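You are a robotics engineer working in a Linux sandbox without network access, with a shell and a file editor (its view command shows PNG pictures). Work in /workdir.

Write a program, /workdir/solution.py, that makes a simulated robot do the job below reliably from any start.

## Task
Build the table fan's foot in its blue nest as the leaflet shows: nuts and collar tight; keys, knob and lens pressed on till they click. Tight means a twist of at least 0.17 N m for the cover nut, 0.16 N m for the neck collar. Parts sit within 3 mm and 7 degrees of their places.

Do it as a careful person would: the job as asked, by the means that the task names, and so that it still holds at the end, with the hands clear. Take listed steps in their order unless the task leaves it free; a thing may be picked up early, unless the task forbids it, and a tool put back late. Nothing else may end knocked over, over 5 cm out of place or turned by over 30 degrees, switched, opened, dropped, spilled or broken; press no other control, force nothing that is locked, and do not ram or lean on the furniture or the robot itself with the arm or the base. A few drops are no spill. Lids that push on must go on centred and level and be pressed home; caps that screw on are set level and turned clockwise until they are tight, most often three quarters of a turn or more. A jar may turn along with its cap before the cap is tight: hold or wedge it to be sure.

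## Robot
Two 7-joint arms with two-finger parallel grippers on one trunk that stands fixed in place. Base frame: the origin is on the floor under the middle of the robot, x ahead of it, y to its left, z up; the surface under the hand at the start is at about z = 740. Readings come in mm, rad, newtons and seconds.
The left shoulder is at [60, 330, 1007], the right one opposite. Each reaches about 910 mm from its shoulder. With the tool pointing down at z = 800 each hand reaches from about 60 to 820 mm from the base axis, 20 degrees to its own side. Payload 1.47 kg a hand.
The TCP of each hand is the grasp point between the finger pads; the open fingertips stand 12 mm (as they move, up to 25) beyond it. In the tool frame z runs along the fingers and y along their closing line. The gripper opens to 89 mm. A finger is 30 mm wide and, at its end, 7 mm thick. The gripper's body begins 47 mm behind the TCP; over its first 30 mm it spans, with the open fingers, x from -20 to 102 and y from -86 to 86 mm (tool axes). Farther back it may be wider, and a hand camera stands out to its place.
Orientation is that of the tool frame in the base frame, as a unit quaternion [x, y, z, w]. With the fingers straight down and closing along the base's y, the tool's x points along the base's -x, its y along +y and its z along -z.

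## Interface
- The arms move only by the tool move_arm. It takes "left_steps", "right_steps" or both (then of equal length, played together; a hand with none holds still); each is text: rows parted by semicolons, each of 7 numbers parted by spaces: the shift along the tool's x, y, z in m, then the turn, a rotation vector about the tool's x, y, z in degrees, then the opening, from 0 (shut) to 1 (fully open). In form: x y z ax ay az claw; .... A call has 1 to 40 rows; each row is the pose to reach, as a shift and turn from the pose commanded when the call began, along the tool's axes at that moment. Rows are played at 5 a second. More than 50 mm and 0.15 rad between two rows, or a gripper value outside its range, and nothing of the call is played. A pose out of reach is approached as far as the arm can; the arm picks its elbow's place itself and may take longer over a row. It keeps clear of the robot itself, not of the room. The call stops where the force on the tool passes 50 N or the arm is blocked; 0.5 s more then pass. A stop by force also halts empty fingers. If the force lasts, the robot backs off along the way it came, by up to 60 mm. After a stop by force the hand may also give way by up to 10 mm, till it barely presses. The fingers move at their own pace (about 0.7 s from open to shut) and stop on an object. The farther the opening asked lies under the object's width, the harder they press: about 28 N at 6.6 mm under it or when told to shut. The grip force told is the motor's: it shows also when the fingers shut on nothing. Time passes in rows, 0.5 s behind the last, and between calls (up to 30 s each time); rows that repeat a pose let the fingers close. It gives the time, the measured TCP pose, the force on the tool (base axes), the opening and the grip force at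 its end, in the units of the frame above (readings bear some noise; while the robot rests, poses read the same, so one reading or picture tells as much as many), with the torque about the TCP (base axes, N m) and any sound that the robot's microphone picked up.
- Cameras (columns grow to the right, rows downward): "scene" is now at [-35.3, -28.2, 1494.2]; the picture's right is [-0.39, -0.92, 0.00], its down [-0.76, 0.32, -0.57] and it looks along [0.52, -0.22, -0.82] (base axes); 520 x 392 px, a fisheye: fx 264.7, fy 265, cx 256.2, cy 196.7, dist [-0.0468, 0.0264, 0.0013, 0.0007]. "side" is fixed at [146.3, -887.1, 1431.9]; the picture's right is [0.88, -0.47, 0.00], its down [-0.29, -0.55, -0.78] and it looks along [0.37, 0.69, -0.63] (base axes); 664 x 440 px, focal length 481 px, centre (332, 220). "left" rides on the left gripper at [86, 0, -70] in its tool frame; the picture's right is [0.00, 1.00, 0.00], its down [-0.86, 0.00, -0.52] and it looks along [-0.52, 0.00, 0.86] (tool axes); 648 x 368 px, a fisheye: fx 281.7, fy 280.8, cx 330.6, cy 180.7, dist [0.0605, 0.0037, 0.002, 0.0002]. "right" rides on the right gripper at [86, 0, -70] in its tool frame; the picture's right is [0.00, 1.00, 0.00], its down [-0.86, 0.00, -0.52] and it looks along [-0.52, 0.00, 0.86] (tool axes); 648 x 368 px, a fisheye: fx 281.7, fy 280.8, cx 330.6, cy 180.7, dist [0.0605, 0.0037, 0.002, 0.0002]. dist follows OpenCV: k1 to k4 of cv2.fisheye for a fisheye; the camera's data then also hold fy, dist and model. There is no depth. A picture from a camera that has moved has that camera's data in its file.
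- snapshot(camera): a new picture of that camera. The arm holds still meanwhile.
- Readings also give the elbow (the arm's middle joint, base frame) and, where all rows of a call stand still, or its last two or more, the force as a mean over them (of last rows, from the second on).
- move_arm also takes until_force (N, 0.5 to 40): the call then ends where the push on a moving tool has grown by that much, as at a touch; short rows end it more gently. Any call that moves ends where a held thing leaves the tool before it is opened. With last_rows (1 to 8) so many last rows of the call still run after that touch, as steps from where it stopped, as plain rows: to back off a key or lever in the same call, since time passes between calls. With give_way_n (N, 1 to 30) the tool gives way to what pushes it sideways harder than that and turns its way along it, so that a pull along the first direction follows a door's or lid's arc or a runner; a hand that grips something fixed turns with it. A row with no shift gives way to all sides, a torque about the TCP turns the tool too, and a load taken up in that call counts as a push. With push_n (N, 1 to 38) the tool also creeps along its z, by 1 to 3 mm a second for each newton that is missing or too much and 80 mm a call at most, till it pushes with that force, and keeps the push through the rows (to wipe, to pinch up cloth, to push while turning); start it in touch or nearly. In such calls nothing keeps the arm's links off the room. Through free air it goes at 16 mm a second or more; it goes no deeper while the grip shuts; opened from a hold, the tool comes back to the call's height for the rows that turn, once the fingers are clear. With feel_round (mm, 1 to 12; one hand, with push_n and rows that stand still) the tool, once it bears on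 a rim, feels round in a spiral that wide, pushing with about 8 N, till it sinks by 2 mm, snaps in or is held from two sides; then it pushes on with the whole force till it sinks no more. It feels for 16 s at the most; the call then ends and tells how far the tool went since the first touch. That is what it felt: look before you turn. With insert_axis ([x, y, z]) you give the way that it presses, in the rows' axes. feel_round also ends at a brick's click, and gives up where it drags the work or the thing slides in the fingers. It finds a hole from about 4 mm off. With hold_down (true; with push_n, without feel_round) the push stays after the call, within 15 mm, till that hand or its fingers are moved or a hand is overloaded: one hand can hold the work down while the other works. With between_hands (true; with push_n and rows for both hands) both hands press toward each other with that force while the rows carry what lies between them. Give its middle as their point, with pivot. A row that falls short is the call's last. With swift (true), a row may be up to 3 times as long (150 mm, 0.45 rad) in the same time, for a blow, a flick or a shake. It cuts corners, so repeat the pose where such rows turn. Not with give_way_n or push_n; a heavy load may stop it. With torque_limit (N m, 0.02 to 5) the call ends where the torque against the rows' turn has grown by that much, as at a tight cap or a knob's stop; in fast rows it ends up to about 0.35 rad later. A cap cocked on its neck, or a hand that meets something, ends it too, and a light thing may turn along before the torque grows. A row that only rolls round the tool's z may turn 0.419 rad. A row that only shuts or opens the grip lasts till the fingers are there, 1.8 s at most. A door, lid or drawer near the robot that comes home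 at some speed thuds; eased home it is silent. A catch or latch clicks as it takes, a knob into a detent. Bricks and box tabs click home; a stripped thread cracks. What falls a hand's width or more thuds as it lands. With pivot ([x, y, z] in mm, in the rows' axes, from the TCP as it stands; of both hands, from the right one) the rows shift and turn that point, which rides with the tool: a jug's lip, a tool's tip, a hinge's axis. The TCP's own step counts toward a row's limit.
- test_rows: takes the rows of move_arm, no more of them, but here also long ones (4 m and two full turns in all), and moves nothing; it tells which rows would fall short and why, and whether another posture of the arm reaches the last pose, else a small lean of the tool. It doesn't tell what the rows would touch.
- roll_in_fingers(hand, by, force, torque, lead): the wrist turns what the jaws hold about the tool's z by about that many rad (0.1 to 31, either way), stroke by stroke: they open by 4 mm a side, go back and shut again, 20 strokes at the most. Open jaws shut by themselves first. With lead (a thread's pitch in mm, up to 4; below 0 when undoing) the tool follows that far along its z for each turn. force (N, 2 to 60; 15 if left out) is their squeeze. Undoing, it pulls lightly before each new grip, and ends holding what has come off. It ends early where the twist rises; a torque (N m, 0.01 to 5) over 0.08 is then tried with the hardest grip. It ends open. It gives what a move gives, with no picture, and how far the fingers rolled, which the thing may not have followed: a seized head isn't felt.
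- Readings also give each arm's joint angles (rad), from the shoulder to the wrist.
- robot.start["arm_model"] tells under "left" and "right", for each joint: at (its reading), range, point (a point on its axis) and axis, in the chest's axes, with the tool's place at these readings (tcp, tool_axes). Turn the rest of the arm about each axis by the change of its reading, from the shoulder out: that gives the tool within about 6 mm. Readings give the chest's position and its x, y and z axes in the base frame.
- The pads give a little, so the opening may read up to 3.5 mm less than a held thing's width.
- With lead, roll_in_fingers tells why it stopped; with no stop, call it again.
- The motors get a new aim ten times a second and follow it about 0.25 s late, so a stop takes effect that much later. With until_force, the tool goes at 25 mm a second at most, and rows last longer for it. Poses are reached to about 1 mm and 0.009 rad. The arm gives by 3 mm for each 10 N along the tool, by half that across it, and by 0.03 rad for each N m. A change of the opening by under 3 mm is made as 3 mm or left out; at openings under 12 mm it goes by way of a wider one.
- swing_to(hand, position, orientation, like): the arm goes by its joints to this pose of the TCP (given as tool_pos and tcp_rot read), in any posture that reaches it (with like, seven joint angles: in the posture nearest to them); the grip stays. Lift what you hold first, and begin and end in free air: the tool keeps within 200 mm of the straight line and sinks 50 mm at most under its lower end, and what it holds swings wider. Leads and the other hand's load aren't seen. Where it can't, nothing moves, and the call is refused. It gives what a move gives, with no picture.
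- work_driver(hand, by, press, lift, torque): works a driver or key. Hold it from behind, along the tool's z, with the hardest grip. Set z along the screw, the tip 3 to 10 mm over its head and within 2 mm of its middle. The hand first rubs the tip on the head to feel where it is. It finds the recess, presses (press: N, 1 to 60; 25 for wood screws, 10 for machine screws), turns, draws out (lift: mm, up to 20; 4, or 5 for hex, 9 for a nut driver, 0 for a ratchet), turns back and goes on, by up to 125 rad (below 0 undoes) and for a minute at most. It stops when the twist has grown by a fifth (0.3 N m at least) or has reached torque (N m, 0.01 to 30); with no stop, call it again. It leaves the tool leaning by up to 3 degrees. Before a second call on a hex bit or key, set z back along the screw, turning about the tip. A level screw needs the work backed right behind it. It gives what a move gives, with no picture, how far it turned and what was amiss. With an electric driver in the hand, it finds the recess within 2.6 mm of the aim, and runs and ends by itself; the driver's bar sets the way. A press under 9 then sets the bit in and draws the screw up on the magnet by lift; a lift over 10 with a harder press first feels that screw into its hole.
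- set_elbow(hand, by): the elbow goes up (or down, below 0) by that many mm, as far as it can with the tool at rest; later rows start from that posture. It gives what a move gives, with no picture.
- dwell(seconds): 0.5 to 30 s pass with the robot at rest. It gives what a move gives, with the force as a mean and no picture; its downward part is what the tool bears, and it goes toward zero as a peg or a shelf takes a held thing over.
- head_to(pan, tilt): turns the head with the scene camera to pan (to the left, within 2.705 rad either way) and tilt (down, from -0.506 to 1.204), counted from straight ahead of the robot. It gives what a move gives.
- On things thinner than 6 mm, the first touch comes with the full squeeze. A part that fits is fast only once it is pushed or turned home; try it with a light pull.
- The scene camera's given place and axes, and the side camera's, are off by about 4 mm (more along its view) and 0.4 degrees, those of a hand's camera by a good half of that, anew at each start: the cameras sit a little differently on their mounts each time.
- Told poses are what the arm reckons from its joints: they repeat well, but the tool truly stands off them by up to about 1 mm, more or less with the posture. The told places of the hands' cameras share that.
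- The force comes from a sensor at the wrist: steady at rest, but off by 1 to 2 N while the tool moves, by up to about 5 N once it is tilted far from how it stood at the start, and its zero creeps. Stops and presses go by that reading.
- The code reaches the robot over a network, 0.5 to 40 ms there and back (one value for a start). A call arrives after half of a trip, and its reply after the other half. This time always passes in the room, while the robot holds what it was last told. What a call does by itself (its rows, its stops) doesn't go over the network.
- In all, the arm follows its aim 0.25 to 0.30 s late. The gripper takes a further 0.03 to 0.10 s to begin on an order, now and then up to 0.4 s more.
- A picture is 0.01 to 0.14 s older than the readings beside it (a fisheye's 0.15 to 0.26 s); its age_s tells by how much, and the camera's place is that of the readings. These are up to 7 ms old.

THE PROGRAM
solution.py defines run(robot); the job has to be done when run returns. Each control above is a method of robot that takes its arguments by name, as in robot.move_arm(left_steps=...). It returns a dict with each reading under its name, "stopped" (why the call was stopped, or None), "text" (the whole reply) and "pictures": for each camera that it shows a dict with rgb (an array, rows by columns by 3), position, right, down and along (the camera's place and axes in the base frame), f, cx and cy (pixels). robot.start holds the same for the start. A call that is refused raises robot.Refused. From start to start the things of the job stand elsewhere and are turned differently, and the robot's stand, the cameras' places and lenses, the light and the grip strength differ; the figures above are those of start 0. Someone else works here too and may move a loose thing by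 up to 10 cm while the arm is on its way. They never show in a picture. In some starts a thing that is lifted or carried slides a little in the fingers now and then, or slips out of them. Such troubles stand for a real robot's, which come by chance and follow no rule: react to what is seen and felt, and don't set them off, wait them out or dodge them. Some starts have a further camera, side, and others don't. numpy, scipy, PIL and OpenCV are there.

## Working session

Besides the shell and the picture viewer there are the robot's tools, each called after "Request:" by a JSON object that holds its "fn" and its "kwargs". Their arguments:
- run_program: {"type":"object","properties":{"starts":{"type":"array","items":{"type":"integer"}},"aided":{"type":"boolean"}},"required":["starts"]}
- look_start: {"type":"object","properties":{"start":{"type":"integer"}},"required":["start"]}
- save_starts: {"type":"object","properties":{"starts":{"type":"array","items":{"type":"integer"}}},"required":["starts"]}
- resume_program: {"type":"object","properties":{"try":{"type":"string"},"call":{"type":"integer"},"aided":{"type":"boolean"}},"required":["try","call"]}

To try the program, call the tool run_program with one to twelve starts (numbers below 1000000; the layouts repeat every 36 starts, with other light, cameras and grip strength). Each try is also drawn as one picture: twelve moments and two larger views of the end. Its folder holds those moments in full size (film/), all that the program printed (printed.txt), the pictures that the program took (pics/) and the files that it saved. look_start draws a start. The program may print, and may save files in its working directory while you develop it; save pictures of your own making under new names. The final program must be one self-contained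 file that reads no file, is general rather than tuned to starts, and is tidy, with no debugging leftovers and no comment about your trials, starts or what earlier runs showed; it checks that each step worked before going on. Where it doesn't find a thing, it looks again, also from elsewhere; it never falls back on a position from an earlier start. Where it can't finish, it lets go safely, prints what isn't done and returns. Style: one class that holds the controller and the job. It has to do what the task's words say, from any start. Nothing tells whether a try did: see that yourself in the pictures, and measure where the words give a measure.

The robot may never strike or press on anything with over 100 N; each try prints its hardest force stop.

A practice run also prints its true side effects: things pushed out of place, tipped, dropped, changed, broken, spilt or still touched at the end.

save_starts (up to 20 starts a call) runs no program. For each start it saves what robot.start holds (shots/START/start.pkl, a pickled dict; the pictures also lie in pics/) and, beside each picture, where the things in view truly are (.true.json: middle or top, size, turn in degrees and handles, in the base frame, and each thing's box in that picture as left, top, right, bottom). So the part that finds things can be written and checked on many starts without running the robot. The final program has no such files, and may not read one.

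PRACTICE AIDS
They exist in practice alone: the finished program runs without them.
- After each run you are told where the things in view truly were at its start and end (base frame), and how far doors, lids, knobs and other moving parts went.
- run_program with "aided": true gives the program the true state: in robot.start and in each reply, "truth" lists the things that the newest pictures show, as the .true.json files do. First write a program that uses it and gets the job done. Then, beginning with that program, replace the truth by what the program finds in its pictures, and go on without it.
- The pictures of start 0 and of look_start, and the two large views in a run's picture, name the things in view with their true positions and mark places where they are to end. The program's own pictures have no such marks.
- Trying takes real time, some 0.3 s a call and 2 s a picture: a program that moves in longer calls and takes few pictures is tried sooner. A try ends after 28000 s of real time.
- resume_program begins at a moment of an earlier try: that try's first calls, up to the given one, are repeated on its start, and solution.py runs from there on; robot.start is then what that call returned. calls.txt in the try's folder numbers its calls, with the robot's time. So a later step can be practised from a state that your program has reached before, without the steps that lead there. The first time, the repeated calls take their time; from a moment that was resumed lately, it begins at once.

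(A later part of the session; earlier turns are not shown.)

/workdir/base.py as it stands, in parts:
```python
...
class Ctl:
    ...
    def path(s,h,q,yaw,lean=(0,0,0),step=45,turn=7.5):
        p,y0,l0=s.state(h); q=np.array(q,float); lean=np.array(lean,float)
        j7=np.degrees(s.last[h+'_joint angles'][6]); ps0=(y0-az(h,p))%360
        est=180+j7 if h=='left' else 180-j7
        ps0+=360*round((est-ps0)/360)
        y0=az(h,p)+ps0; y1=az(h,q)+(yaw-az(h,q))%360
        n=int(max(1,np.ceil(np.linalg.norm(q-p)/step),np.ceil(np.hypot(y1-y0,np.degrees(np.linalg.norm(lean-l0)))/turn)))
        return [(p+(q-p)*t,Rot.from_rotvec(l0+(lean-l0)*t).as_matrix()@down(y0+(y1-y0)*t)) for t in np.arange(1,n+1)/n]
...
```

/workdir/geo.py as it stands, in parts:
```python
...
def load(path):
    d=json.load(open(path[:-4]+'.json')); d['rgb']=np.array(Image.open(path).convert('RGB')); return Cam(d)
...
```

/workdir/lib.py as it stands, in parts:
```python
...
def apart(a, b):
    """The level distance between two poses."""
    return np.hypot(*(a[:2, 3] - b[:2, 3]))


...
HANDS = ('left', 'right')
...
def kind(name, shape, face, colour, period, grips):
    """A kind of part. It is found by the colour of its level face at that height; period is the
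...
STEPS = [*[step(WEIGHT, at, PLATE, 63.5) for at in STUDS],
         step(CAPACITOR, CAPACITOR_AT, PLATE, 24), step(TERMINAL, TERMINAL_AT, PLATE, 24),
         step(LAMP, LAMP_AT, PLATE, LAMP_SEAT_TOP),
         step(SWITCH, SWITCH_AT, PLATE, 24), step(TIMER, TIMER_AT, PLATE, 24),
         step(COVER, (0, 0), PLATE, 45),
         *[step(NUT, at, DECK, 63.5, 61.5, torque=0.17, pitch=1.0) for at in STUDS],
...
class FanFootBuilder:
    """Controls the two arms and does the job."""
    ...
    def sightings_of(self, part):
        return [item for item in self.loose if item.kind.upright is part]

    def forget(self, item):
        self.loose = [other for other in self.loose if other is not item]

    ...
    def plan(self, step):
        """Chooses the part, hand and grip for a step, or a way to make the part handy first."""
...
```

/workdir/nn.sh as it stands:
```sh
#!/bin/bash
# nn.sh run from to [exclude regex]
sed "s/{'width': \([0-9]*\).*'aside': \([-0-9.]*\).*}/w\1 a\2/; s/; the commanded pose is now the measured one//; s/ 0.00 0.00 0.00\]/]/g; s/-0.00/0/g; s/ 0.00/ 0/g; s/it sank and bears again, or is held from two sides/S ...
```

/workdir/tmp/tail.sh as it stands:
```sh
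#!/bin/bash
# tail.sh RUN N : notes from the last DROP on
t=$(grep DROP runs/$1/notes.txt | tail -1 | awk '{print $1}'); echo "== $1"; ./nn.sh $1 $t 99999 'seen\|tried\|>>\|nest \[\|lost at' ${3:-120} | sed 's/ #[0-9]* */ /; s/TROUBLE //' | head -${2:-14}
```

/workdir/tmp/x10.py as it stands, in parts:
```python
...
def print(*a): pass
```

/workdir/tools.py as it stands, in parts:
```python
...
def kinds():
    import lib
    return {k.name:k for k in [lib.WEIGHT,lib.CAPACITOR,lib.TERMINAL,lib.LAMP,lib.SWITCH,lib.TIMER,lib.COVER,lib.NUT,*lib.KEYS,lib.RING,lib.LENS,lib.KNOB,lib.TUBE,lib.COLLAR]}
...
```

Request:
{"fn": "run_program", "kwargs": {"starts": [12,13,14,15,16,17,18,19,20,21,22,23]}}

```text
start 12: the program ran to its end; ended at 2450 s after 1444 calls; force stops 4, the hardest at 92 N; side effects: none; picture: runs/033_start12/film.png
truly, at the start (base frame, mm): iron weight middle [402.0, 342.0, 750.0], turned -114.0 degrees; iron weight middle [747.0, 361.0, 750.0], turned 11.0 degrees; run capacitor middle [525.0, 325.0, 756.0], turned 135.0 degrees; terminal block middle [408.0, 440.0, 749.0], turned 118.0 degrees; speed switch middle [755.0, 44.0, 764.0], turned -81.0 degrees; clockwork timer middle [728.0, 139.0, 766.0], turned 167.0 degrees; pilot lamp middle [435.0, 283.0, 763.0], turned 72.0 degrees; top cover middle [670.0, -238.0, 770.0], turned -90.0 degrees; trim ring middle [420.0, -331.0, 744.0], turned 93.0 degrees; neck tube middle [554.0, -242.0, 775.0], turned -16.0 degrees; cover nut middle [705.0, 279.0, 746.0], turned 54.0 degrees; cover nut middle [503.0, 479.0, 746.0], turned 151.0 degrees; piano key middle [649.0, -69.0, 747.0], turned 138.0 degrees; piano key middle [505.0, -119.0, 747.0], turned 34.0 degrees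; piano key middle [389.0, 66.0, 747.0], turned -41.0 degrees; piano key middle [451.0, -145.0, 747.0], turned -124.0 degrees
truly, at the end (base frame, mm): iron weight middle [572.0, 118.0, 766.0], turned -134.0 degrees; iron weight middle [571.0, -18.0, 766.0], turned 1.0 degrees; run capacitor middle [573.0, 50.0, 772.0], turned 90.0 degrees; terminal block middle [530.0, 102.0, 765.0], turned 90.0 degrees; speed switch middle [493.0, 84.0, 780.0], turned -90.0 degrees; clockwork timer middle [499.0, -12.0, 782.0], turned -90.0 degrees; pilot lamp middle [531.0, 42.0, 779.0], turned -7.0 degrees; top cover middle [536.0, 50.0, 786.0], turned -90.0 degrees; trim ring middle [499.0, -12.0, 798.0], turned 133.0 degrees; neck tube middle [573.0, 50.0, 829.0], turned 27.0 degrees; cover nut middle [571.0, -18.0, 800.0], turned 58.0 degrees; cover nut middle [571.0, 118.0, 800.0], turned 94.0 degrees; piano key middle [493.0, 117.0, 803.0], turned -90.0 degrees; piano key middle [493.0, 95.0, 803.0], turned 90.0 degrees; piano key middle [493.0, 73.0, 803.0], turned -91.0 degrees; piano key middle [493.0, 51.0, 803.0], turned -90.0 degrees
built 19 real 3012 cpu 51

start 13: the program ran to its end; ended at 2780 s after 1672 calls; force stops 4, the hardest at 89 N; side effects: none; picture: runs/033_start13/film.png
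truly, at the start (base frame, mm): iron weight middle [771.0, 53.0, 750.0], turned -26.0 degrees; iron weight middle [732.0, -108.0, 750.0], turned -33.0 degrees; run capacitor middle [719.0, 283.0, 756.0], turned -156.0 degrees; terminal block middle [469.0, 89.0, 749.0], turned -110.0 degrees; speed switch middle [792.0, 256.0, 764.0], turned 104.0 degrees; clockwork timer middle [482.0, 306.0, 766.0], turned -170.0 degrees; pilot lamp middle [529.0, 95.0, 763.0], turned 169.0 degrees; top cover middle [713.0, -367.0, 770.0], turned -4.0 degrees; trim ring middle [511.0, -352.0, 744.0], turned 161.0 degrees; neck tube middle [528.0, -220.0, 775.0], turned 110.0 degrees; cover nut middle [555.0, 279.0, 746.0], turned -26.0 degrees; cover nut middle [561.0, 159.0, 746.0], turned 48.0 degrees; piano key middle [707.0, -238.0, 747.0], turned 47.0 degrees; piano key middle [439.0, 28.0, 747.0], turned -23.0 degrees; piano key middle [549.0, -431.0, 747.0], turned 154.0 degrees; piano key middle [488.0, 194.0, 747.0], turned 54.0 degrees
truly, at the end (base frame, mm): iron weight middle [621.0, -118.0, 766.0], turned -66.0 degrees; iron weight middle [621.0, 18.0, 766.0], turned -22.0 degrees; run capacitor middle [623.0, -50.0, 772.0], turned 90.0 degrees; terminal block middle [579.0, 2.0, 765.0], turned -90.0 degrees; speed switch middle [543.0, -16.0, 780.0], turned -90.0 degrees; clockwork timer middle [549.0, -113.0, 782.0], turned 180.0 degrees; pilot lamp middle [581.0, -58.0, 779.0], turned -148.0 degrees; top cover middle [586.0, -51.0, 786.0], turned -90.0 degrees; trim ring middle [549.0, -113.0, 798.0], turned -178.0 degrees; neck tube middle [623.0, -50.0, 829.0], turned -81.0 degrees; cover nut middle [621.0, -119.0, 800.0], turned -84.0 degrees; cover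 nut middle [621.0, 17.0, 800.0], turned 34.0 degrees; piano key middle [543.0, 17.0, 803.0], turned 90.0 degrees; piano key middle [543.0, -5.0, 803.0], turned -89.0 degrees; piano key middle [543.0, -27.0, 803.0], turned -89.0 degrees; piano key middle [543.0, -49.0, 803.0], turned 90.0 degrees
built 19 real 3694 cpu 131

start 14: the program ran to its end; ended at 1876 s after 1008 calls; force stops 1, the hardest at 50 N; side effects: none; picture: runs/033_start14/film.png
truly, at the start (base frame, mm): iron weight middle [771.0, 216.0, 750.0], turned -134.0 degrees; iron weight middle [780.0, 464.0, 750.0], turned 89.0 degrees; run capacitor middle [433.0, 457.0, 756.0], turned -163.0 degrees; terminal block middle [567.0, 464.0, 749.0], turned 100.0 degrees; speed switch middle [542.0, 354.0, 764.0], turned -86.0 degrees; clockwork timer middle [752.0, 323.0, 766.0], turned -142.0 degrees; pilot lamp middle [827.0, 484.0, 763.0], turned -68.0 degrees; top cover middle [642.0, -238.0, 770.0], turned -103.0 degrees; trim ring middle [489.0, -123.0, 744.0], turned 80.0 degrees; neck tube middle [782.0, -3.0, 775.0], turned 133.0 degrees; cover nut middle [455.0, 244.0, 746.0], turned -150.0 degrees; cover nut middle [636.0, 325.0, 746.0], turned -141.0 degrees; piano key middle [690.0, 219.0, 747.0], turned 91.0 degrees; piano key middle [578.0, -62.0, 747.0], turned 176.0 degrees; piano key middle [715.0, 29.0, 747.0], turned 157.0 degrees; piano key middle [436.0, 166.0, 747.0], turned -4.0 degrees
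truly, at the end (base frame, mm): iron weight middle [621.0, 33.0, 766.0], turned -155.0 degrees; iron weight middle [621.0, 168.0, 766.0], turned 59.0 degrees; run capacitor middle [623.0, 100.0, 772.0], turned 90.0 degrees; terminal block middle [579.0, 152.0, 765.0], turned 90.0 degrees; speed switch middle [543.0, 134.0, 780.0], turned -90.0 degrees; clockwork timer middle [551.0, 38.0, 786.0], turned -180.0 degrees; pilot lamp middle [581.0, 92.0, 779.0], turned -95.0 degrees; top cover middle [642.0, -238.0, 770.0], turned -103.0 degrees; trim ring middle [489.0, -123.0, 744.0], turned 80.0 degrees; neck tube middle [782.0, -3.0, 775.0], turned 133.0 degrees; cover nut middle [455.0, 244.0, 746.0], turned -150.0 degrees; cover nut middle [636.0, 325.0, 746.0], turned -141.0 degrees; piano key middle [705.0, 219.0, 747.0], turned 91.0 degrees; piano key middle [578.0, -62.0, 747.0], turned 176.0 degrees; piano key middle [715.0, 29.0, 747.0], turned 157.0 degrees; piano key middle [436.0, 166.0, 747.0], turned -4.0 degrees
cut short
built 7 real 3442 cpu 1812

start 15: the program ran to its end; ended at 2757 s after 1417 calls; force stops 4, the hardest at 122 N; side effects: none; picture: runs/033_start15/film.png
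truly, at the start (base frame, mm): iron weight middle [443.0, -70.0, 750.0], turned -131.0 degrees; iron weight middle [723.0, 32.0, 750.0], turned 13.0 degrees; run capacitor middle [617.0, 228.0, 756.0], turned -64.0 degrees; terminal block middle [711.0, 216.0, 749.0], turned 30.0 degrees; speed switch middle [822.0, 326.0, 764.0], turned 172.0 degrees; clockwork timer middle [524.0, 167.0, 766.0], turned -55.0 degrees; pilot lamp middle [667.0, 190.0, 763.0], turned 123.0 degrees; top cover middle [730.0, -340.0, 770.0], turned -84.0 degrees; trim ring middle [545.0, -406.0, 744.0], turned 120.0 degrees; neck tube middle [740.0, -164.0, 775.0], turned 52.0 degrees; cover nut middle [795.0, 211.0, 746.0], turned -53.0 degrees; cover nut middle [585.0, 363.0, 746.0], turned 159.0 degrees; piano key middle [566.0, 238.0, 747.0], turned 58.0 degrees; piano key middle [475.0, -230.0, 747.0], turned -142.0 degrees; piano key middle [719.0, 95.0, 747.0], turned -110.0 degrees; piano key middle [769.0, -62.0, 747.0], turned -33.0 degrees
truly, at the end (base frame, mm): iron weight middle [621.0, 18.0, 766.0], turned -107.0 degrees; iron weight middle [620.0, -118.0, 766.0], turned -8.0 degrees; run capacitor middle [623.0, -50.0, 772.0], turned -90.0 degrees; terminal block middle [579.0, 2.0, 765.0], turned 90.0 degrees; speed switch middle [543.0, -16.0, 780.0], turned -90.0 degrees; clockwork timer middle [549.0, -112.0, 782.0], turned 0.0 degrees; pilot lamp middle [581.0, -58.0, 779.0], turned -73.0 degrees; top cover middle [585.0, -51.0, 786.0], turned -90.0 degrees; trim ring middle [549.0, -113.0, 798.0], turned 150.0 degrees; neck tube middle [623.0, -51.0, 829.0], turned 68.0 degrees; cover nut middle [621.0, -118.0, 800.0], turned -103.0 degrees; cover nut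 middle [621.0, 18.0, 800.0], turned 113.0 degrees; piano key middle [543.0, 17.0, 803.0], turned -90.0 degrees; piano key middle [543.0, -5.0, 803.0], turned -90.0 degrees; piano key middle [543.0, -27.0, 803.0], turned -90.0 degrees; piano key middle [542.0, -49.0, 803.0], turned 90.0 degrees
built 19 real 3130 cpu 163

start 16: the program ran to its end; ended at 2479 s after 1374 calls; force stops 3, the hardest at 89 N; side effects: none; picture: runs/033_start16/film.png
truly, at the start (base frame, mm): iron weight middle [682.0, -196.0, 750.0], turned 123.0 degrees; iron weight middle [436.0, 230.0, 750.0], turned 8.0 degrees; run capacitor middle [667.0, -10.0, 756.0], turned -58.0 degrees; terminal block middle [517.0, 351.0, 749.0], turned 110.0 degrees; speed switch middle [433.0, 328.0, 764.0], turned -62.0 degrees; clockwork timer middle [526.0, 465.0, 766.0], turned 80.0 degrees; pilot lamp middle [682.0, 211.0, 763.0], turned 70.0 degrees; top cover middle [717.0, -351.0, 770.0], turned -11.0 degrees; trim ring middle [450.0, -285.0, 744.0], turned 76.0 degrees; neck tube middle [505.0, -389.0, 775.0], turned 140.0 degrees; cover nut middle [419.0, 89.0, 746.0], turned 21.0 degrees; cover nut middle [647.0, 254.0, 746.0], turned -67.0 degrees; piano key middle [484.0, 147.0, 747.0], turned -15.0 degrees; piano key middle [636.0, 142.0, 747.0], turned 59.0 degrees; piano key middle [406.0, -149.0, 747.0], turned 156.0 degrees; piano key middle [576.0, 116.0, 747.0], turned -141.0 degrees
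truly, at the end (base frame, mm): iron weight middle [570.0, -118.0, 766.0], turned 133.0 degrees; iron weight middle [572.0, 18.0, 766.0], turned -22.0 degrees; run capacitor middle [573.0, -50.0, 772.0], turned -90.0 degrees; terminal block middle [530.0, 2.0, 765.0], turned 90.0 degrees; speed switch middle [493.0, -15.0, 780.0], turned -90.0 degrees; clockwork timer middle [498.0, -112.0, 782.0], turned 90.0 degrees; pilot lamp middle [531.0, -58.0, 779.0], turned 9.0 degrees; top cover middle [536.0, -50.0, 786.0], turned -90.0 degrees; trim ring middle [499.0, -113.0, 798.0], turned 95.0 degrees; neck tube middle [574.0, -51.0, 829.0], turned 180.0 degrees; cover nut middle [571.0, 18.0, 800.0], turned -9.0 degrees; cover nut middle [571.0, -118.0, 800.0], turned -128.0 degrees; piano key middle [493.0, 18.0, 803.0], turned -89.0 degrees; piano key middle [493.0, -4.0, 803.0], turned -90.0 degrees; piano key middle [493.0, -26.0, 803.0], turned 90.0 degrees; piano key middle [493.0, -48.0, 803.0], turned 89.0 degrees
built 19 real 2876 cpu 140

start 17: the program ran to its end; ended at 2247 s after 1287 calls; force stops 3, the hardest at 63 N; side effects: none; picture: runs/033_start17/film.png
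truly, at the start (base frame, mm): iron weight middle [637.0, 197.0, 750.0], turned -106.0 degrees; iron weight middle [743.0, 226.0, 750.0], turned 37.0 degrees; run capacitor middle [575.0, 357.0, 756.0], turned 175.0 degrees; terminal block middle [729.0, 335.0, 749.0], turned -93.0 degrees; speed switch middle [667.0, 480.0, 764.0], turned 67.0 degrees; clockwork timer middle [481.0, 452.0, 766.0], turned 90.0 degrees; pilot lamp middle [722.0, 154.0, 763.0], turned -164.0 degrees; top cover middle [670.0, -275.0, 770.0], turned -90.0 degrees; trim ring middle [461.0, -144.0, 744.0], turned 86.0 degrees; neck tube middle [584.0, -449.0, 775.0], turned 11.0 degrees; cover nut middle [555.0, 260.0, 746.0], turned -6.0 degrees; cover nut middle [494.0, 217.0, 746.0], turned -123.0 degrees; piano key middle [509.0, -292.0, 747.0], turned 52.0 degrees; piano key middle [489.0, 320.0, 747.0], turned -113.0 degrees; piano key middle [745.0, -85.0, 747.0], turned -162.0 degrees; piano key middle [749.0, 29.0, 747.0], turned -135.0 degrees
truly, at the end (base frame, mm): iron weight middle [621.0, 68.0, 766.0], turned -98.0 degrees; iron weight middle [621.0, -68.0, 766.0], turned -58.0 degrees; run capacitor middle [623.0, 0.0, 772.0], turned 90.0 degrees; terminal block middle [579.0, 52.0, 765.0], turned -90.0 degrees; speed switch middle [543.0, 35.0, 780.0], turned -90.0 degrees; clockwork timer middle [548.0, -61.0, 782.0], turned 90.0 degrees; pilot lamp middle [581.0, -8.0, 779.0], turned 162.0 degrees; top cover middle [586.0, 0.0, 786.0], turned -90.0 degrees; trim ring middle [550.0, -62.0, 798.0], turned 64.0 degrees; neck tube middle [624.0, -1.0, 829.0], turned 63.0 degrees; cover nut middle [621.0, -68.0, 800.0], turned -55.0 degrees; cover nut middle [621.0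, 68.0, 800.0], turned -150.0 degrees; piano key middle [543.0, 68.0, 803.0], turned 89.0 degrees; piano key middle [543.0, 46.0, 803.0], turned 89.0 degrees; piano key middle [543.0, 24.0, 803.0], turned -90.0 degrees; piano key middle [543.0, 2.0, 803.0], turned 90.0 degrees
built 19 real 2574 cpu 47

start 18: the program ran to its end; ended at 1930 s after 1006 calls; force stops 2, the hardest at 102 N; side effects: none; picture: runs/033_start18/film.png
truly, at the start (base frame, mm): iron weight middle [558.0, 432.0, 750.0], turned 98.0 degrees; iron weight middle [782.0, -44.0, 750.0], turned 162.0 degrees; run capacitor middle [451.0, -44.0, 756.0], turned 89.0 degrees; terminal block middle [606.0, 136.0, 749.0], turned 131.0 degrees; speed switch middle [422.0, 291.0, 764.0], turned -85.0 degrees; clockwork timer middle [657.0, 419.0, 766.0], turned -22.0 degrees; pilot lamp middle [760.0, 190.0, 763.0], turned 117.0 degrees; top cover middle [733.0, -312.0, 770.0], turned 108.0 degrees; trim ring middle [517.0, -230.0, 744.0], turned -68.0 degrees; neck tube middle [459.0, -467.0, 775.0], turned 161.0 degrees; cover nut middle [473.0, 199.0, 746.0], turned 69.0 degrees; cover nut middle [447.0, 39.0, 746.0], turned 134.0 degrees; piano key middle [710.0, 231.0, 747.0], turned -179.0 degrees; piano key middle [494.0, 146.0, 747.0], turned -139.0 degrees; piano key middle [597.0, -231.0, 747.0], turned 55.0 degrees; piano key middle [448.0, -235.0, 747.0], turned -43.0 degrees
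truly, at the end (base frame, mm): iron weight middle [621.0, 18.0, 766.0], turned 67.0 degrees; iron weight middle [621.0, -119.0, 766.0], turned 163.0 degrees; run capacitor middle [623.0, -50.0, 772.0], turned 89.0 degrees; terminal block middle [580.0, 2.0, 765.0], turned 90.0 degrees; speed switch middle [543.0, -16.0, 780.0], turned -90.0 degrees; clockwork timer middle [548.0, -112.0, 782.0], turned 0.0 degrees; pilot lamp middle [581.0, -58.0, 779.0], turned 76.0 degrees; top cover middle [585.0, -49.0, 786.0], turned -90.0 degrees; trim ring middle [548.0, -112.0, 798.0], turned -59.0 degrees; neck tube middle [623.0, -49.0, 829.0], turned -150.0 degrees; cover nut middle [621.0, 18.0, 800.0], turned 36.0 degrees; cover nut middle [621.0, -118.0, 800.0], turned 116.0 degrees; piano key middle [543.0, 17.0, 803.0], turned 89.0 degrees; piano key middle [543.0, -5.0, 803.0], turned 89.0 degrees; piano key middle [543.0, -27.0, 803.0], turned 90.0 degrees; piano key middle [543.0, -49.0, 803.0], turned 90.0 degrees
built 19 real 2302 cpu 70

start 19: the program ran to its end; ended at 1727 s after 867 calls; force stops 4, the hardest at 56 N; side effects: none; picture: runs/033_start19/film.png
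truly, at the start (base frame, mm): iron weight middle [394.0, 315.0, 750.0], turned -64.0 degrees; iron weight middle [712.0, 216.0, 750.0], turned -106.0 degrees; run capacitor middle [657.0, -217.0, 756.0], turned 179.0 degrees; terminal block middle [387.0, 43.0, 749.0], turned 157.0 degrees; speed switch middle [601.0, 148.0, 764.0], turned -7.0 degrees; clockwork timer middle [446.0, 144.0, 766.0], turned 82.0 degrees; pilot lamp middle [602.0, 232.0, 763.0], turned -81.0 degrees; top cover middle [685.0, -431.0, 770.0], turned -138.0 degrees; trim ring middle [498.0, -488.0, 744.0], turned -121.0 degrees; neck tube middle [382.0, -417.0, 775.0], turned -125.0 degrees; cover nut middle [462.0, -194.0, 746.0], turned 117.0 degrees; cover nut middle [715.0, 343.0, 746.0], turned -162.0 degrees; piano key middle [366.0, -10.0, 747.0], turned 87.0 degrees; piano key middle [375.0, 174.0, 747.0], turned -60.0 degrees; piano key middle [353.0, -280.0, 747.0], turned 85.0 degrees; piano key middle [664.0, -21.0, 747.0], turned 110.0 degrees
truly, at the end (base frame, mm): iron weight middle [571.0, -118.0, 766.0], turned -104.0 degrees; iron weight middle [570.0, 17.0, 766.0], turned -121.0 degrees; run capacitor middle [573.0, -51.0, 772.0], turned -90.0 degrees; terminal block middle [529.0, 2.0, 765.0], turned 90.0 degrees; speed switch middle [492.0, -17.0, 780.0], turned -90.0 degrees; clockwork timer middle [498.0, -113.0, 782.0], turned 0.0 degrees; pilot lamp middle [531.0, -59.0, 779.0], turned -118.0 degrees; top cover middle [534.0, -50.0, 786.0], turned -90.0 degrees; trim ring middle [498.0, -112.0, 798.0], turned -71.0 degrees; neck tube middle [572.0, -50.0, 829.0], turned -74.0 degrees; cover nut middle [571.0, -118.0, 800.0], turned 147.0 degrees; cover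 nut middle [571.0, 18.0, 800.0], turned 156.0 degrees; piano key middle [492.0, 16.0, 803.0], turned 90.0 degrees; piano key middle [492.0, -6.0, 803.0], turned -90.0 degrees; piano key middle [492.0, -28.0, 803.0], turned 90.0 degrees; piano key middle [492.0, -50.0, 803.0], turned -90.0 degrees
built 19 real 1989 cpu 45

start 20: the program ran to its end; ended at 2537 s after 1375 calls; force stops 3, the hardest at 74 N; side effects: none; picture: runs/033_start20/film.png
truly, at the start (base frame, mm): iron weight middle [799.0, 287.0, 750.0], turned 66.0 degrees; iron weight middle [679.0, 214.0, 750.0], turned -43.0 degrees; run capacitor middle [656.0, 99.0, 756.0], turned -3.0 degrees; terminal block middle [715.0, 151.0, 749.0], turned 19.0 degrees; speed switch middle [351.0, 147.0, 764.0], turned 89.0 degrees; clockwork timer middle [489.0, 223.0, 766.0], turned -118.0 degrees; pilot lamp middle [438.0, 309.0, 763.0], turned 49.0 degrees; top cover middle [684.0, -455.0, 770.0], turned -92.0 degrees; trim ring middle [669.0, -140.0, 744.0], turned -165.0 degrees; neck tube middle [496.0, -339.0, 775.0], turned -86.0 degrees; cover nut middle [530.0, 392.0, 746.0], turned 11.0 degrees; cover nut middle [664.0, 52.0, 746.0], turned 102.0 degrees; piano key middle [425.0, -273.0, 747.0], turned -60.0 degrees; piano key middle [384.0, -91.0, 747.0], turned 108.0 degrees; piano key middle [673.0, -59.0, 747.0], turned -71.0 degrees; piano key middle [692.0, 0.0, 747.0], turned 125.0 degrees
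truly, at the end (base frame, mm): iron weight middle [570.0, -118.0, 766.0], turned 19.0 degrees; iron weight middle [571.0, 17.0, 766.0], turned -58.0 degrees; run capacitor middle [573.0, -50.0, 772.0], turned -90.0 degrees; terminal block middle [529.0, 2.0, 765.0], turned 90.0 degrees; speed switch middle [493.0, -16.0, 780.0], turned -90.0 degrees; clockwork timer middle [498.0, -112.0, 782.0], turned 180.0 degrees; pilot lamp middle [531.0, -58.0, 779.0], turned 5.0 degrees; top cover middle [535.0, -51.0, 786.0], turned -90.0 degrees; trim ring middle [498.0, -112.0, 798.0], turned -142.0 degrees; neck tube middle [573.0, -51.0, 829.0], turned -56.0 degrees; cover nut middle [571.0, 18.0, 800.0], turned -49.0 degrees; cover nut middle [571.0, -118.0, 800.0], turned 136.0 degrees; piano key middle [493.0, 17.0, 803.0], turned -89.0 degrees; piano key middle [493.0, -5.0, 803.0], turned 90.0 degrees; piano key middle [493.0, -27.0, 803.0], turned 90.0 degrees; piano key middle [493.0, -49.0, 803.0], turned -90.0 degrees
built 19 real 2939 cpu 105

start 21: the program ran to its end; ended at 1371 s after 526 calls; force stops 1, the hardest at 60 N; side effects: none; picture: runs/033_start21/film.png
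truly, at the start (base frame, mm): iron weight middle [366.0, 119.0, 750.0], turned -72.0 degrees; iron weight middle [620.0, 115.0, 750.0], turned -40.0 degrees; run capacitor middle [666.0, 287.0, 756.0], turned 30.0 degrees; terminal block middle [477.0, 167.0, 749.0], turned -140.0 degrees; speed switch middle [624.0, -46.0, 764.0], turned -88.0 degrees; clockwork timer middle [586.0, 251.0, 766.0], turned 156.0 degrees; pilot lamp middle [369.0, 205.0, 763.0], turned -67.0 degrees; top cover middle [666.0, -358.0, 770.0], turned -136.0 degrees; trim ring middle [396.0, -326.0, 744.0], turned -147.0 degrees; neck tube middle [481.0, -297.0, 775.0], turned 33.0 degrees; cover nut middle [382.0, 388.0, 746.0], turned -159.0 degrees; cover nut middle [713.0, 134.0, 746.0], turned -92.0 degrees; piano key middle [326.0, 9.0, 747.0], turned 119.0 degrees; piano key middle [578.0, -188.0, 747.0], turned -86.0 degrees; piano key middle [465.0, -375.0, 747.0], turned -65.0 degrees; piano key middle [541.0, 138.0, 747.0], turned -170.0 degrees
truly, at the end (base frame, mm): iron weight middle [520.0, -117.0, 766.0], turned -81.0 degrees; iron weight middle [520.0, 18.0, 766.0], turned -36.0 degrees; run capacitor middle [523.0, -50.0, 772.0], turned -90.0 degrees; terminal block middle [478.0, 3.0, 765.0], turned -89.0 degrees; speed switch middle [552.0, -25.0, 780.0], turned -95.0 degrees; clockwork timer middle [586.0, 251.0, 766.0], turned 156.0 degrees; pilot lamp middle [481.0, -58.0, 779.0], turned -88.0 degrees; top cover middle [666.0, -358.0, 770.0], turned -136.0 degrees; trim ring middle [396.0, -326.0, 744.0], turned -147.0 degrees; neck tube middle [481.0, -297.0, 775.0], turned 33.0 degrees; cover nut middle [382.0, 388.0, 746.0], turned -159.0 degrees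; cover nut middle [713.0, 134.0, 746.0], turned -92.0 degrees; piano key middle [326.0, 9.0, 747.0], turned 119.0 degrees; piano key middle [578.0, -188.0, 747.0], turned -86.0 degrees; piano key middle [465.0, -375.0, 747.0], turned -65.0 degrees; piano key middle [541.0, 138.0, 747.0], turned -170.0 degrees
cut short
built 5 real 1849 cpu 666

start 22: the program ran to its end; ended at 3138 s after 2524 calls; force stops 0; side effects: fb nut0 is still touched; picture: runs/033_start22/film.png
truly, at the start (base frame, mm): iron weight middle [730.0, 200.0, 750.0], turned -43.0 degrees; iron weight middle [464.0, 261.0, 750.0], turned 72.0 degrees; run capacitor middle [478.0, -26.0, 756.0], turned -127.0 degrees; terminal block middle [591.0, 384.0, 749.0], turned 97.0 degrees; speed switch middle [787.0, 356.0, 764.0], turned 167.0 degrees; clockwork timer middle [553.0, 266.0, 766.0], turned -66.0 degrees; pilot lamp middle [661.0, 176.0, 763.0], turned 63.0 degrees; top cover middle [720.0, -320.0, 770.0], turned -79.0 degrees; trim ring middle [738.0, -50.0, 744.0], turned -41.0 degrees; neck tube middle [682.0, -125.0, 775.0], turned -86.0 degrees; cover nut middle [687.0, 278.0, 746.0], turned -4.0 degrees; cover nut middle [484.0, 180.0, 746.0], turned -119.0 degrees; piano key middle [454.0, 35.0, 747.0], turned 24.0 degrees; piano key middle [744.0, 99.0, 747.0], turned 148.0 degrees; piano key middle [579.0, -258.0, 747.0], turned 55.0 degrees; piano key middle [521.0, 346.0, 747.0], turned -159.0 degrees
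truly, at the end (base frame, mm): iron weight middle [621.0, -67.0, 766.0], turned -3.0 degrees; iron weight middle [620.0, 68.0, 766.0], turned 40.0 degrees; run capacitor middle [623.0, 0.0, 772.0], turned -90.0 degrees; terminal block middle [579.0, 52.0, 765.0], turned 90.0 degrees; speed switch middle [553.0, 34.0, 772.0], turned -90.0 degrees; clockwork timer middle [550.0, -62.0, 782.0], turned -90.0 degrees; pilot lamp middle [581.0, -8.0, 779.0], turned 39.0 degrees; top cover middle [642.0, 0.0, 794.0], turned -111.0 degrees; trim ring middle [738.0, -50.0, 744.0], turned -41.0 degrees; neck tube middle [724.0, -147.0, 753.0], turned -117.0 degrees; cover nut middle [621.0, 65.0, 818.0], turned -31.0 degrees; cover nut middle [550.0, 234.0, 746.0], turned -124.0 degrees; piano key middle [455.0, 37.0, 747.0], turned 24.0 degrees; piano key middle [744.0, 99.0, 747.0], turned 148.0 degrees; piano key middle [579.0, -258.0, 747.0], turned 55.0 degrees; piano key middle [521.0, 346.0, 747.0], turned -159.0 degrees
cut short
built 8 real 4196 cpu 92

start 23: the program ran to its end; ended at 1559 s after 797 calls; force stops 0; side effects: none; picture: runs/033_start23/film.png
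truly, at the start (base frame, mm): iron weight middle [716.0, 220.0, 750.0], turned -8.0 degrees; iron weight middle [791.0, 298.0, 750.0], turned 12.0 degrees; run capacitor middle [567.0, 255.0, 756.0], turned -6.0 degrees; terminal block middle [512.0, 400.0, 749.0], turned 57.0 degrees; speed switch middle [733.0, 389.0, 764.0], turned 88.0 degrees; clockwork timer middle [605.0, 306.0, 766.0], turned -89.0 degrees; pilot lamp middle [579.0, 462.0, 763.0], turned 81.0 degrees; top cover middle [746.0, -189.0, 770.0], turned -90.0 degrees; trim ring middle [536.0, -88.0, 744.0], turned -104.0 degrees; neck tube middle [448.0, -176.0, 775.0], turned 23.0 degrees; cover nut middle [475.0, 464.0, 746.0], turned 141.0 degrees; cover nut middle [483.0, 544.0, 746.0], turned -105.0 degrees; piano key middle [419.0, 267.0, 747.0], turned 134.0 degrees; piano key middle [726.0, 28.0, 747.0], turned 145.0 degrees; piano key middle [481.0, 335.0, 747.0], turned 145.0 degrees; piano key middle [709.0, 305.0, 747.0], turned 60.0 degrees
truly, at the end (base frame, mm): iron weight middle [622.0, 167.0, 766.0], turned -17.0 degrees; iron weight middle [622.0, 32.0, 766.0], turned -8.0 degrees; run capacitor middle [623.0, 100.0, 772.0], turned 90.0 degrees; terminal block middle [579.0, 152.0, 765.0], turned 91.0 degrees; speed switch middle [543.0, 133.0, 780.0], turned -90.0 degrees; clockwork timer middle [550.0, 37.0, 782.0], turned -90.0 degrees; pilot lamp middle [581.0, 92.0, 779.0], turned 51.0 degrees; top cover middle [746.0, -189.0, 770.0], turned -90.0 degrees; trim ring middle [536.0, -88.0, 744.0], turned -104.0 degrees; neck tube middle [448.0, -176.0, 775.0], turned 23.0 degrees; cover nut middle [475.0, 464.0, 746.0], turned 141.0 degrees; cover nut middle [483.0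, 544.0, 746.0], turned -105.0 degrees; piano key middle [420.0, 267.0, 747.0], turned 134.0 degrees; piano key middle [726.0, 28.0, 747.0], turned 145.0 degrees; piano key middle [481.0, 335.0, 747.0], turned 145.0 degrees; piano key middle [709.0, 305.0, 747.0], turned 60.0 degrees
cut short
built 7 real 2594 cpu 1170
```

```bash
cd /workdir; for s in 12 15 18; do echo == $s; grep -B1 -A1 -i "stopped\|force" runs/033_start$s/notes.txt | grep -i -A1 "50 N\|passed\|too" | cut -c1-170 | head -14; done; grep -h ">>" runs/033_start*/notes.txt | sed 's/.*>> //; s/[-0-9.]\+/N/g' | cut -c1-110 | sort | uniq -c | sort -rn | head -20
```

```text
== 12
 667.9 #474     >> stopped in row 5 (left hand): the force on the tool passed its limit at 53 N (the readings are from after the stop); the commanded pose is now the meas
 667.9 #474 DROP lamp 0.65 [-133.3 -47.8 -0.76]
--
1727.8 #972     >> stopped in row 3 (right hand): the force on the tool passed its limit at 76 N (the readings are from after the stop); the commanded pose is now the mea
1727.8 #972 DROP blue key 0.45 [148.0 -71.3 0.47]
--
1916.9 #1115     >> stopped in row 7 (right hand): the force on the tool passed its limit at 72 N (the readings are from after the stop); the commanded pose is now the me
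1916.9 #1115 DROP tube 0.87 [138.6 43.1 3.07]
--
1998.0 #1173     >> stopped in row 1 (right hand): the force on the tool passed its limit at 92 N (the readings are from after the stop); the commanded pose is now the me
1998.0 #1173 DROP collar 0.00 [265.4 -161.8 -3.24]
== 15
 118.9 #67     >> stopped in row 4 (left hand): the force on the tool passed its limit at 76 N (the readings are from after the stop); the commanded pose is now the measu
 118.9 #67 DROP weight 1.00 [5.89 -117.1 1.51]
--
 438.4 #276     >> stopped in row 6 (left hand): the force on the tool passed its limit at 65 N (the readings are from after the stop); the commanded pose is now the meas
 438.4 #276 DROP lamp 0.83 [-115.9 45.5 17.81]
--
 758.0 #443     >> stopped in row 1 (left hand): the held thing left the tool; the commanded pose is now the measured one
 758.0 #443   lost at [718.2 328.3 830.2 -0.00 -0.00 -8.05]
--
 952.9 #556     >> stopped in row 1 (left hand): the force on the tool passed its limit at 90 N (the readings are from after the stop); the commanded pose is now the meas
 952.9 #556 DROP red key 0.00 [-287.7 -16.69 -2.94]
--
2144.7 #1100     >> stopped in row 1 (right hand): the force on the tool passed its limit at 122 N (the readings are from after the stop); the commanded pose is now the m
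2144.7 #1100 DROP knob 0.00 [189.9 -11.78 -4.51]
== 18
 584.7 #390     >> stopped in row 5 (left hand): the force on the tool passed its limit at 65 N (the readings are from after the stop); the commanded pose is now the meas
 584.7 #390   lost at [650.1 304.3 782.2 4.50 -2.30 -20.47]
--
1219.6 #602     >> stopped in row 1 (left hand): the force on the tool passed its limit at 102 N (the readings are from after the stop); the commanded pose is now the mea
1219.6 #602 DROP white key 0.00 [-196.1 -88.6 -3.37]
   6939 stops so far: N, the hardest at N N
    967 stops so far: N
     48 heard: snap
     16 stopped in row N (right hand): the force on the tool passed its limit at N N (the readings are from after the 
     13 stopped in row N (left hand): the force on the tool passed its limit at N N (the readings are from after the s
      5 stopped in row N (left hand): the held thing left the tool; the commanded pose is now the measured one
      4 stopped in row N (right hand): the held thing left the tool; the commanded pose is now the measured one
      1 stopped in row N (right hand): the arm was blocked (hand on something outside); the commanded pose is now the 
      1 stopped in row N (left hand): the arm was blocked (hand on something outside); the commanded pose is now the m
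      1 heard: thud
```

```bash
cd /workdir && for s in 14 23; do echo == $s; ./nn.sh 033_start$s 0 99999 'seen\|tried\|>>\|nest \[' 150 | tail -22 | cut -c1-150; done
```

```text
== 14
 908.8 #626   astride [-0.17 -0.09 0 0 0 0.04] 0.67 [-0.40 -0.04 -0.58 0 0 -0.12] 0.78
 912.0 #629   gripped 40.00 [-0.29 -0.04 0 0 0 0.45] 0.79 [-0.28 -0.04 0.45 0.25 0.03 0.45]
 912.8 #630 DROP timer 0 [-222.8 168.6 -1.98]
 927.3 #639   slide 0 40.00
 935.5 #644   lowered [0.49 0.09 2.62 -0.11 0.23 -0.42] [0.30 0.40 -1.40]
 942.2 #651   inspected [-0.23 0.87 0.22 0 0 0.04] 0.44
 942.2 #651 TROUBLE no cover was found within reach
1050.6 #692   examined -1 [642.5 -237.9 740.0 0 0 -103.0] [0.00 0 1.00] 0.78 0.81 0
1050.6 #692 TROUBLE no cover was found within reach
1170.4 #737   examined -1 [642.5 -237.7 740.0 0 0 -103.0] [0.00 0 1.00] 0.80 0.84 0
1170.4 #737 TROUBLE no cover was found within reach
1238.3 #768 TROUBLE no cover was found within reach
1347.8 #811   examined -1 [642.5 -237.8 740.0 0 0 -103.0] [0.00 0 1.00] 0.79 0.82 0
1347.8 #811 TROUBLE no cover was found within reach
1468.4 #856   examined -1 [642.6 -237.8 740.0 0 0 -103.0] [0.00 0 1.00] 0.79 0.83 0
1468.4 #856 TROUBLE no cover was found within reach
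1536.6 #887 TROUBLE no cover was found within reach
1649.8 #930   examined -1 [642.6 -237.9 740.0 0 0 -103.0] [0.00 0 1.00] 0.78 0.82 0
1649.8 #930 TROUBLE no cover was found within reach
1772.4 #975   examined -1 [642.4 -237.8 740.0 0 0 -103.0] [0.00 0 1.00] 0.76 0.83 0
1772.4 #975 TROUBLE no cover was found within reach
1842.0 #1006 TROUBLE no cover was found within reach
== 23
 567.6 #372 timer left w40 a0 0 True [604.6 305.5 739.9 0 0 1.15] 10.90
 577.9 #378   astride [-0.29 -0.21 0 0 0 0.24] 0.65 [-0.31 -0.11 -0.60 0 0 -0.09] 0.78
 584.6 #384   gripped 40.00 [-0.09 -0.30 0 0 0 0.59] 0.79 [0.05 -0.30 -0.67 0.46 0.11 0.59]
 593.2 #390   slide 0.25 40.00
 601.1 #395   lowered [-0.46 0.08 0.35 0 -0.23 -0.27] [-0.21 -0.70 -1.10]
 607.8 #402   inspected [0.07 0.47 0.04 0 0 -0.23] 0.86
 607.8 #402 TROUBLE no cover was found within reach
 722.4 #448   examined -1 [745.3 -189.3 739.7 0 0 -90.3] [0.00 0 1.00] 0.72 0.81 0
 722.4 #448 TROUBLE no cover was found within reach
 847.4 #499   examined -1 [745.0 -189.3 739.7 0 0 -90.3] [0.00 0 1.00] 0.72 0.80 0
 847.4 #499 TROUBLE no cover was found within reach
 915.0 #531 TROUBLE no cover was found within reach
1033.2 #581   examined -1 [745.1 -189.3 739.7 0 0 -90.3] [0.00 0 1.00] 0.77 0.82 0
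1033.2 #581 TROUBLE no cover was found within reach
1154.2 #632   examined -1 [745.0 -189.4 739.7 0 0 -90.3] [0.00 0 1.00] 0.74 0.85 0
1154.2 #632 TROUBLE no cover was found within reach
1221.7 #664 TROUBLE no cover was found within reach
1336.5 #712   examined -1 [745.0 -189.1 739.7 0 0 -90.3] [0.00 0 1.00] 0.74 0.83 0
1336.5 #712 TROUBLE no cover was found within reach
1458.3 #763   examined -1 [745.1 -189.1 739.7 0 0 -90.3] [0.00 0 1.00] 0.77 0.83 0
1458.3 #763 TROUBLE no cover was found within reach
1525.8 #795 TROUBLE no cover was found within reach
```

```bash
cd /workdir && grep -n "cover\|switch" runs/033_start22/notes.txt | cut -c1-140 | head -40; tmp/tail.sh 033_start21 14
```

```text
87: 518.0 #329 switch left {'width': 24, 'aside': -8.3} 38 False [787.7 355.4 740.0 0.00 0.00 167.3] 2.43
92: 554.3 #352 switch left {'width': 24, 'aside': 0} 0 True [744.3 360.0 740.0 0.00 0.00 -28.12] 8.43
121: 723.3 #463 cover right {'width': 34, 'aside': 0} 0 True [721.1 -319.6 740.0 0.00 0.00 -78.8] 10.36
== 033_start21awk: warning: escape sequence `\|' treated as plain `|'
awk: cmd. line:1: \[\|lost
awk: cmd. line:1: ^ backslash not last character on line
```

```bash
cd /workdir && ./nn.sh 033_start22 720 1000 'seen\|tried\|stops so' 150 | head -40; echo; ./nn.sh 033_start21 400 1400 'seen\|tried\|stops so\|nest ' 150 | head -40; ls tmp/found*.pkl | wc -l
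```

```text
 723.3 #463   nest [0.49 0.14 0.70 0.39 0.16 -0.07] 0.47
 723.3 #463   inspected [-0.57 -0.25 -0.20 0 0 -0.01] 0.87
 723.3 #463 cover right w34 a0 0 True [721.1 -319.6 740.0 0 0 -78.8] 10.36
 732.3 #467   nest [0.67 -0.34 0.21 0.11 0.03 0.13] 0.54
 741.8 #473   astride [0.11 0.09 0 0 0 0.07] 0.83 [0.10 0.08 0.07 0 0 0.05] 0.84
 747.1 #478   gripped 33.90 [-0.17 0.02 0 0 0 0.08] 0.82 [-0.14 0.02 -0.08 0.16 -0.02 0.08]
 757.5 #485   slide 0 33.90
 768.2 #490   lowered [-0.34 -0.42 -0.26 0.16 0 -0.16] [-0.10 0.10 0]
 774.5 #497   inspected [0.12 0.67 0.05 0 0 0.01] 0.84
 774.5 #497 nut right w23 a0 0 True [484.7 179.9 740.0] 11.00
 787.2 #503   astride [-0.04 -0.12 0] 0.75 [0.01 -0.04 0.06] 0.82
 793.7 #509   gripped 22.40 [-0.34 -0.04 0] 0.73 [-0.61 -0.04 -0.55 0.26 0.01 0]
 795.1 #510 DROP nut 0.78 [-121.4 -15.86 12.06]
 805.7 #519   slide 4.50 21.70
 805.7 #519 TROUBLE the nut has slid in the fingers
 807.3 #521   pulled 4.60 [0.04 0.56 -0.90]
 815.3 #524   set down [485.3 179.7 744.5 0.24 0 50.3]
 839.2 #535   examined -3 [485.6 178.0 740.0] [0.00 0 1.00] 0.76 0.85 0
 839.2 #535 nut left w23 a0 0 True [485.6 178.0 740.0] 11.00
 851.2 #541   astride [-0.16 -0.39 0] 0.73 [0.01 -0.14 0.15] 0.76
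 857.6 #547   gripped 22.80 [-0.07 -0.30 0] 0.72 [0.45 -0.30 -0.06 -0.21 -0.15 0]
 865.3 #554   slide -0.25 22.80
 865.3 #554   nest [1.67 -0.78 0.24 0 -0.02 0.56] 0.07
 871.0 #559   lowered [2.26 -0.69 -19.43 -0.25 -0.05 0.11] [5.26 4.05 32.4]
 878.5 #565   pushed [5.00 -1.32 -18.13 -0.27 0.31 0.36] [-3.35 1.73 4.03]

 494.4 #293 TROUBLE no switch was found within reach
 558.6 #330   examined 0 [551.9 -26.02 754.4 0 0 -4.00] [-0.01 0 1.00] 0.60 0 98.21
 677.4 #368 TROUBLE no switch was found within reach
 701.5 #375   examined 0 [552.2 -26.09 754.7 0 0 -6.00] [-0.01 0 1.00] 0.63 0 116.07
 751.8 #383   examined 0 [551.5 -25.76 754.7 0 0 -6.00] [0.01 0 1.00] 0.65 0 155.60
 751.8 #383 TROUBLE no switch was found within reach
 802.2 #392   examined 0 [552.1 -26.10 754.6 0 0 -4.00] [-0.02 0 1.00] 0.63 0 120.77
 852.6 #400   examined 0 [551.6 -25.76 754.8 0 0 -4.00] [0.00 0 1.00] 0.67 0 164.29
 852.6 #400 TROUBLE no switch was found within reach
 942.0 #437   examined 0 [552.0 -26.25 754.8 0 0 -6.00] [-0.01 0 1.00] 0.63 0 118.76
 992.4 #445   examined 0 [551.4 -25.83 754.8 0 0 -4.00] [0.01 0 1.00] 0.62 0 133.93
 992.4 #445 TROUBLE no switch was found within reach
1042.9 #454   examined 0 [552.4 -26.27 754.3 0 0 -6.00] [-0.02 0.01 1.00] 0.64 0 129.66
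1093.6 #462   examined 0 [551.6 -25.86 754.9 0 0 -4.00] [0.00 0 1.00] 0.65 0 151.13
1093.6 #462 TROUBLE no switch was found within reach
1144.0 #471   examined 0 [552.2 -26.02 754.7 0 0 -4.00] [-0.03 0 1.00] 0.61 0 110.59
1194.7 #479   examined 0 [551.6 -25.77 754.7 0 0 -4.00] [0.00 0 1.00] 0.65 0 151.71
1194.7 #479 TROUBLE no switch was found within reach
1285.7 #516   examined 0 [551.9 -26.21 754.9 0 0 -6.00] [-0.01 0 1.00] 0.64 0 123.52
1336.3 #524   examined 0 [551.7 -25.72 754.9 0 0 -4.00] [0.00 0 1.00] 0.65 0 151.78
1336.3 #524 TROUBLE no switch was found within reach
14
```

```bash
cd /workdir && cat > tmp/p1.py <<'E'
# offline: plan every step of each layout
import sys,time; sys.path.insert(0,'/workdir')
from tools import *; from lib import *
from multiprocessing import Pool
K=kinds()
def one(s):
    D=pickle.load(open(f'/workdir/tmp/found{s}.pkl','rb'))
    b=FanFootBuilder(Record(start={})); b.nests={h:D['nest'] for h in HANDS}; b.leaflet=D['leaflet']; b.hand='left'
    b.loose=[Record(kind=K[n],pose=p,sure=True) for n,p in D['parts']]; out=[]; worst=0
    for i,st in enumerate(STEPS):
        o=''; item=b.sightings_of(st.kind)[0]
        for k in range(6):
            t=time.time()
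            try: item,p=b.plan(st)
            except Trouble as e: o+='FAIL'; break
            finally: worst=max(worst,time.time()-t)
            b.hand=p.hand
            if p.fits:
                if o: o+=p.hand[0].upper()
                break
            o+=f'{p.hand[0]}{p.way.lean}({apart(item.pose,p.place.pose):.0f}),'; item.pose=p.place.pose
        if o: out.append(st.kind.name[:5]+':'+o)
        b.forget(item); b.built.append(Record(kind=st.kind,pose=st.seat))
    print(s,D['nest'][:2,3].round(),f't{worst:.0f}',' '.join(out),flush=True)
if __name__=='__main__':
    with Pool(2) as p: p.map(one,[int(x) for x in sys.argv[1:]] or range(36),1)
E
OMP_NUM_THREADS=1 timeout 550 python3 tmp/p1.py; diff <(sed -n '/def stance_to_set_down/,/def once_lifted/p;/def is_handy/,/^def s/p' tmp/src_ctx6/d_finding.py) /dev/null | cut -c3-; sed -n '/^def fetch_plans/,$p' tmp/src_ctx6/d_finding.py
```

```text
2 [485.  -0.] t1 
3 [485. -50.] t1 
1 [585.   0.] t4 weigh:l26(53),L timer:l14(72),L nut:r14(56),L nut:l14(67),L colla:l14(181),R
4 [535.  49.] t2 termi:l14(66),L knob:l14(49),R
5 [535.  50.] t2 termi:r26(27),L tube:r26(76),R
6 [485. -50.] t2 
8 [534.  99.] t1 
7 [585. -99.] t5 termi:l26(85),L nut:l0(67),R
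9 [535.  50.] t2 
10 [535.  50.] t1 
11 [ 535. -100.] t2 termi:r26(35),R yello:r0(15),R
12 [536.  50.] t1 switc:l26(62),L
35 [635.  -0.] t10 weigh:l14(17),L weigh:l14(273),R lamp:l0(56),L switc:r26(156),R nut:l38(243),R
14 [585. 100.] t273 weigh:l14(43),L weigh:l14(35),L lamp:l26(102),L cover:FAIL red k:l0(16),L yello:l14(32),L tube:r26(128),L
33d0
def is_handy(part, pose, places, room):
    """Whether the part could well be fitted from this pose or, if it lies, be turned up there."""
    if part.righted:
        return any(loose_stance(hand, alike(part, pose), way, room)
                   for hand in HANDS for way in part.grips if way.rights)
    lifted = at_height(pose, room.ceiling)
    return direct_plans(part, pose, [(hand, way, place) for hand, way, place in places
                                     if spare_reach(hand, lifted @ way.hold) > 22], room)


def stance_to_set_down(hand, part, pose, way, places, room):
def stance_to_set_down(hand, part, pose, way, places, room):
    """A stance that leaves the part on clear bench near the pose: handy, or at least turned up."""
    spots = level_grid(room.nest[:2, 3] + [20, 0], (180, 480), room.nest[2, 3], 20).reshape(-1, 3)
    rim = np.vstack([outline(prism, 4)[0] for prism in part.shape])
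    rim = np.c_[np.vstack([rim, rim / 2]), np.ones(2 * len(rim))]
    inner, margin = part.shape[0].half.min(), 10.0 if part is COVER else 22.0
    nearest = None
    for spot in spots[np.linalg.norm(spots - pose[:3, 3], axis=1).argsort()]:
        if clearance(spot[None] + [0, 0, 1], room.things, 200.0) < inner + margin:
            continue
        for turn in sorted(range(-180, 180, 15), key=abs):
            turned = frame(*spot, yaw_of(pose) + turn)
            if (reaches(hand, at_height(turned, room.ceiling) @ way.hold)
                    and clearance(carry(turned, rim), room.things, margin) >= margin):
                stance = loose_stance(hand, [turned], way, room)
                if stance and is_handy(part, turned, places, room):
                    return stance
                nearest = nearest or stance
    return nearest if way.rights else None


def once_lifted(part, way):
def fetch_plans(part, pose, places, room):
    """A way, if there is one, to turn the part up or to bring it to where it is handy."""
    picks = [(hand, way, loose_stance(hand, alike(part, pose), way, room))
             for hand in HANDS for way in fetching_grips(part)]
    plans = [Record(hand=hand, way=way, pick=pick, fits=False,
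                    merit=pick.merit - abs(way.lean) / 8 - 2 * (not way.fits) + 20 * way.rights)
             for hand, way, pick in picks if pick]
    for plan in sorted(plans, key=lambda plan: -plan.merit)[:6]:
        lifted, way = once_lifted(part, plan.way)
        plan.place = stance_to_set_down(plan.hand, lifted, plan.pick.pose, way, places, room)
        if plan.place:
            return [plan]
    return []multiprocessing.pool.RemoteTraceback: 
"""
Traceback (most recent call last):
  File "/workdir/tmp/p1.py", line 7, in one
    D=pickle.load(open(f'/workdir/tmp/found{s}.pkl','rb'))
                  ~~~~^^^^^^^^^^^^^^^^^^^^^^^^^^^^^^^^^^^
FileNotFoundError: [Errno 2] No such file or directory: '/workdir/tmp/found0.pkl'
"""

The above exception was the direct cause of the following exception:

Traceback (most recent call last):
  File "/workdir/tmp/p1.py", line 26, in <module>
    with Pool(2) as p: p.map(one,[int(x) for x in sys.argv[1:]] or range(36),1)
                       ~~~~~^^^^^^^^^^^^^^^^^^^^^^^^^^^^^^^^^^^^^^^^^^^^^^^^^^^
FileNotFoundError: [Errno 2] No such file or directory: '/workdir/tmp/found0.pkl'
```

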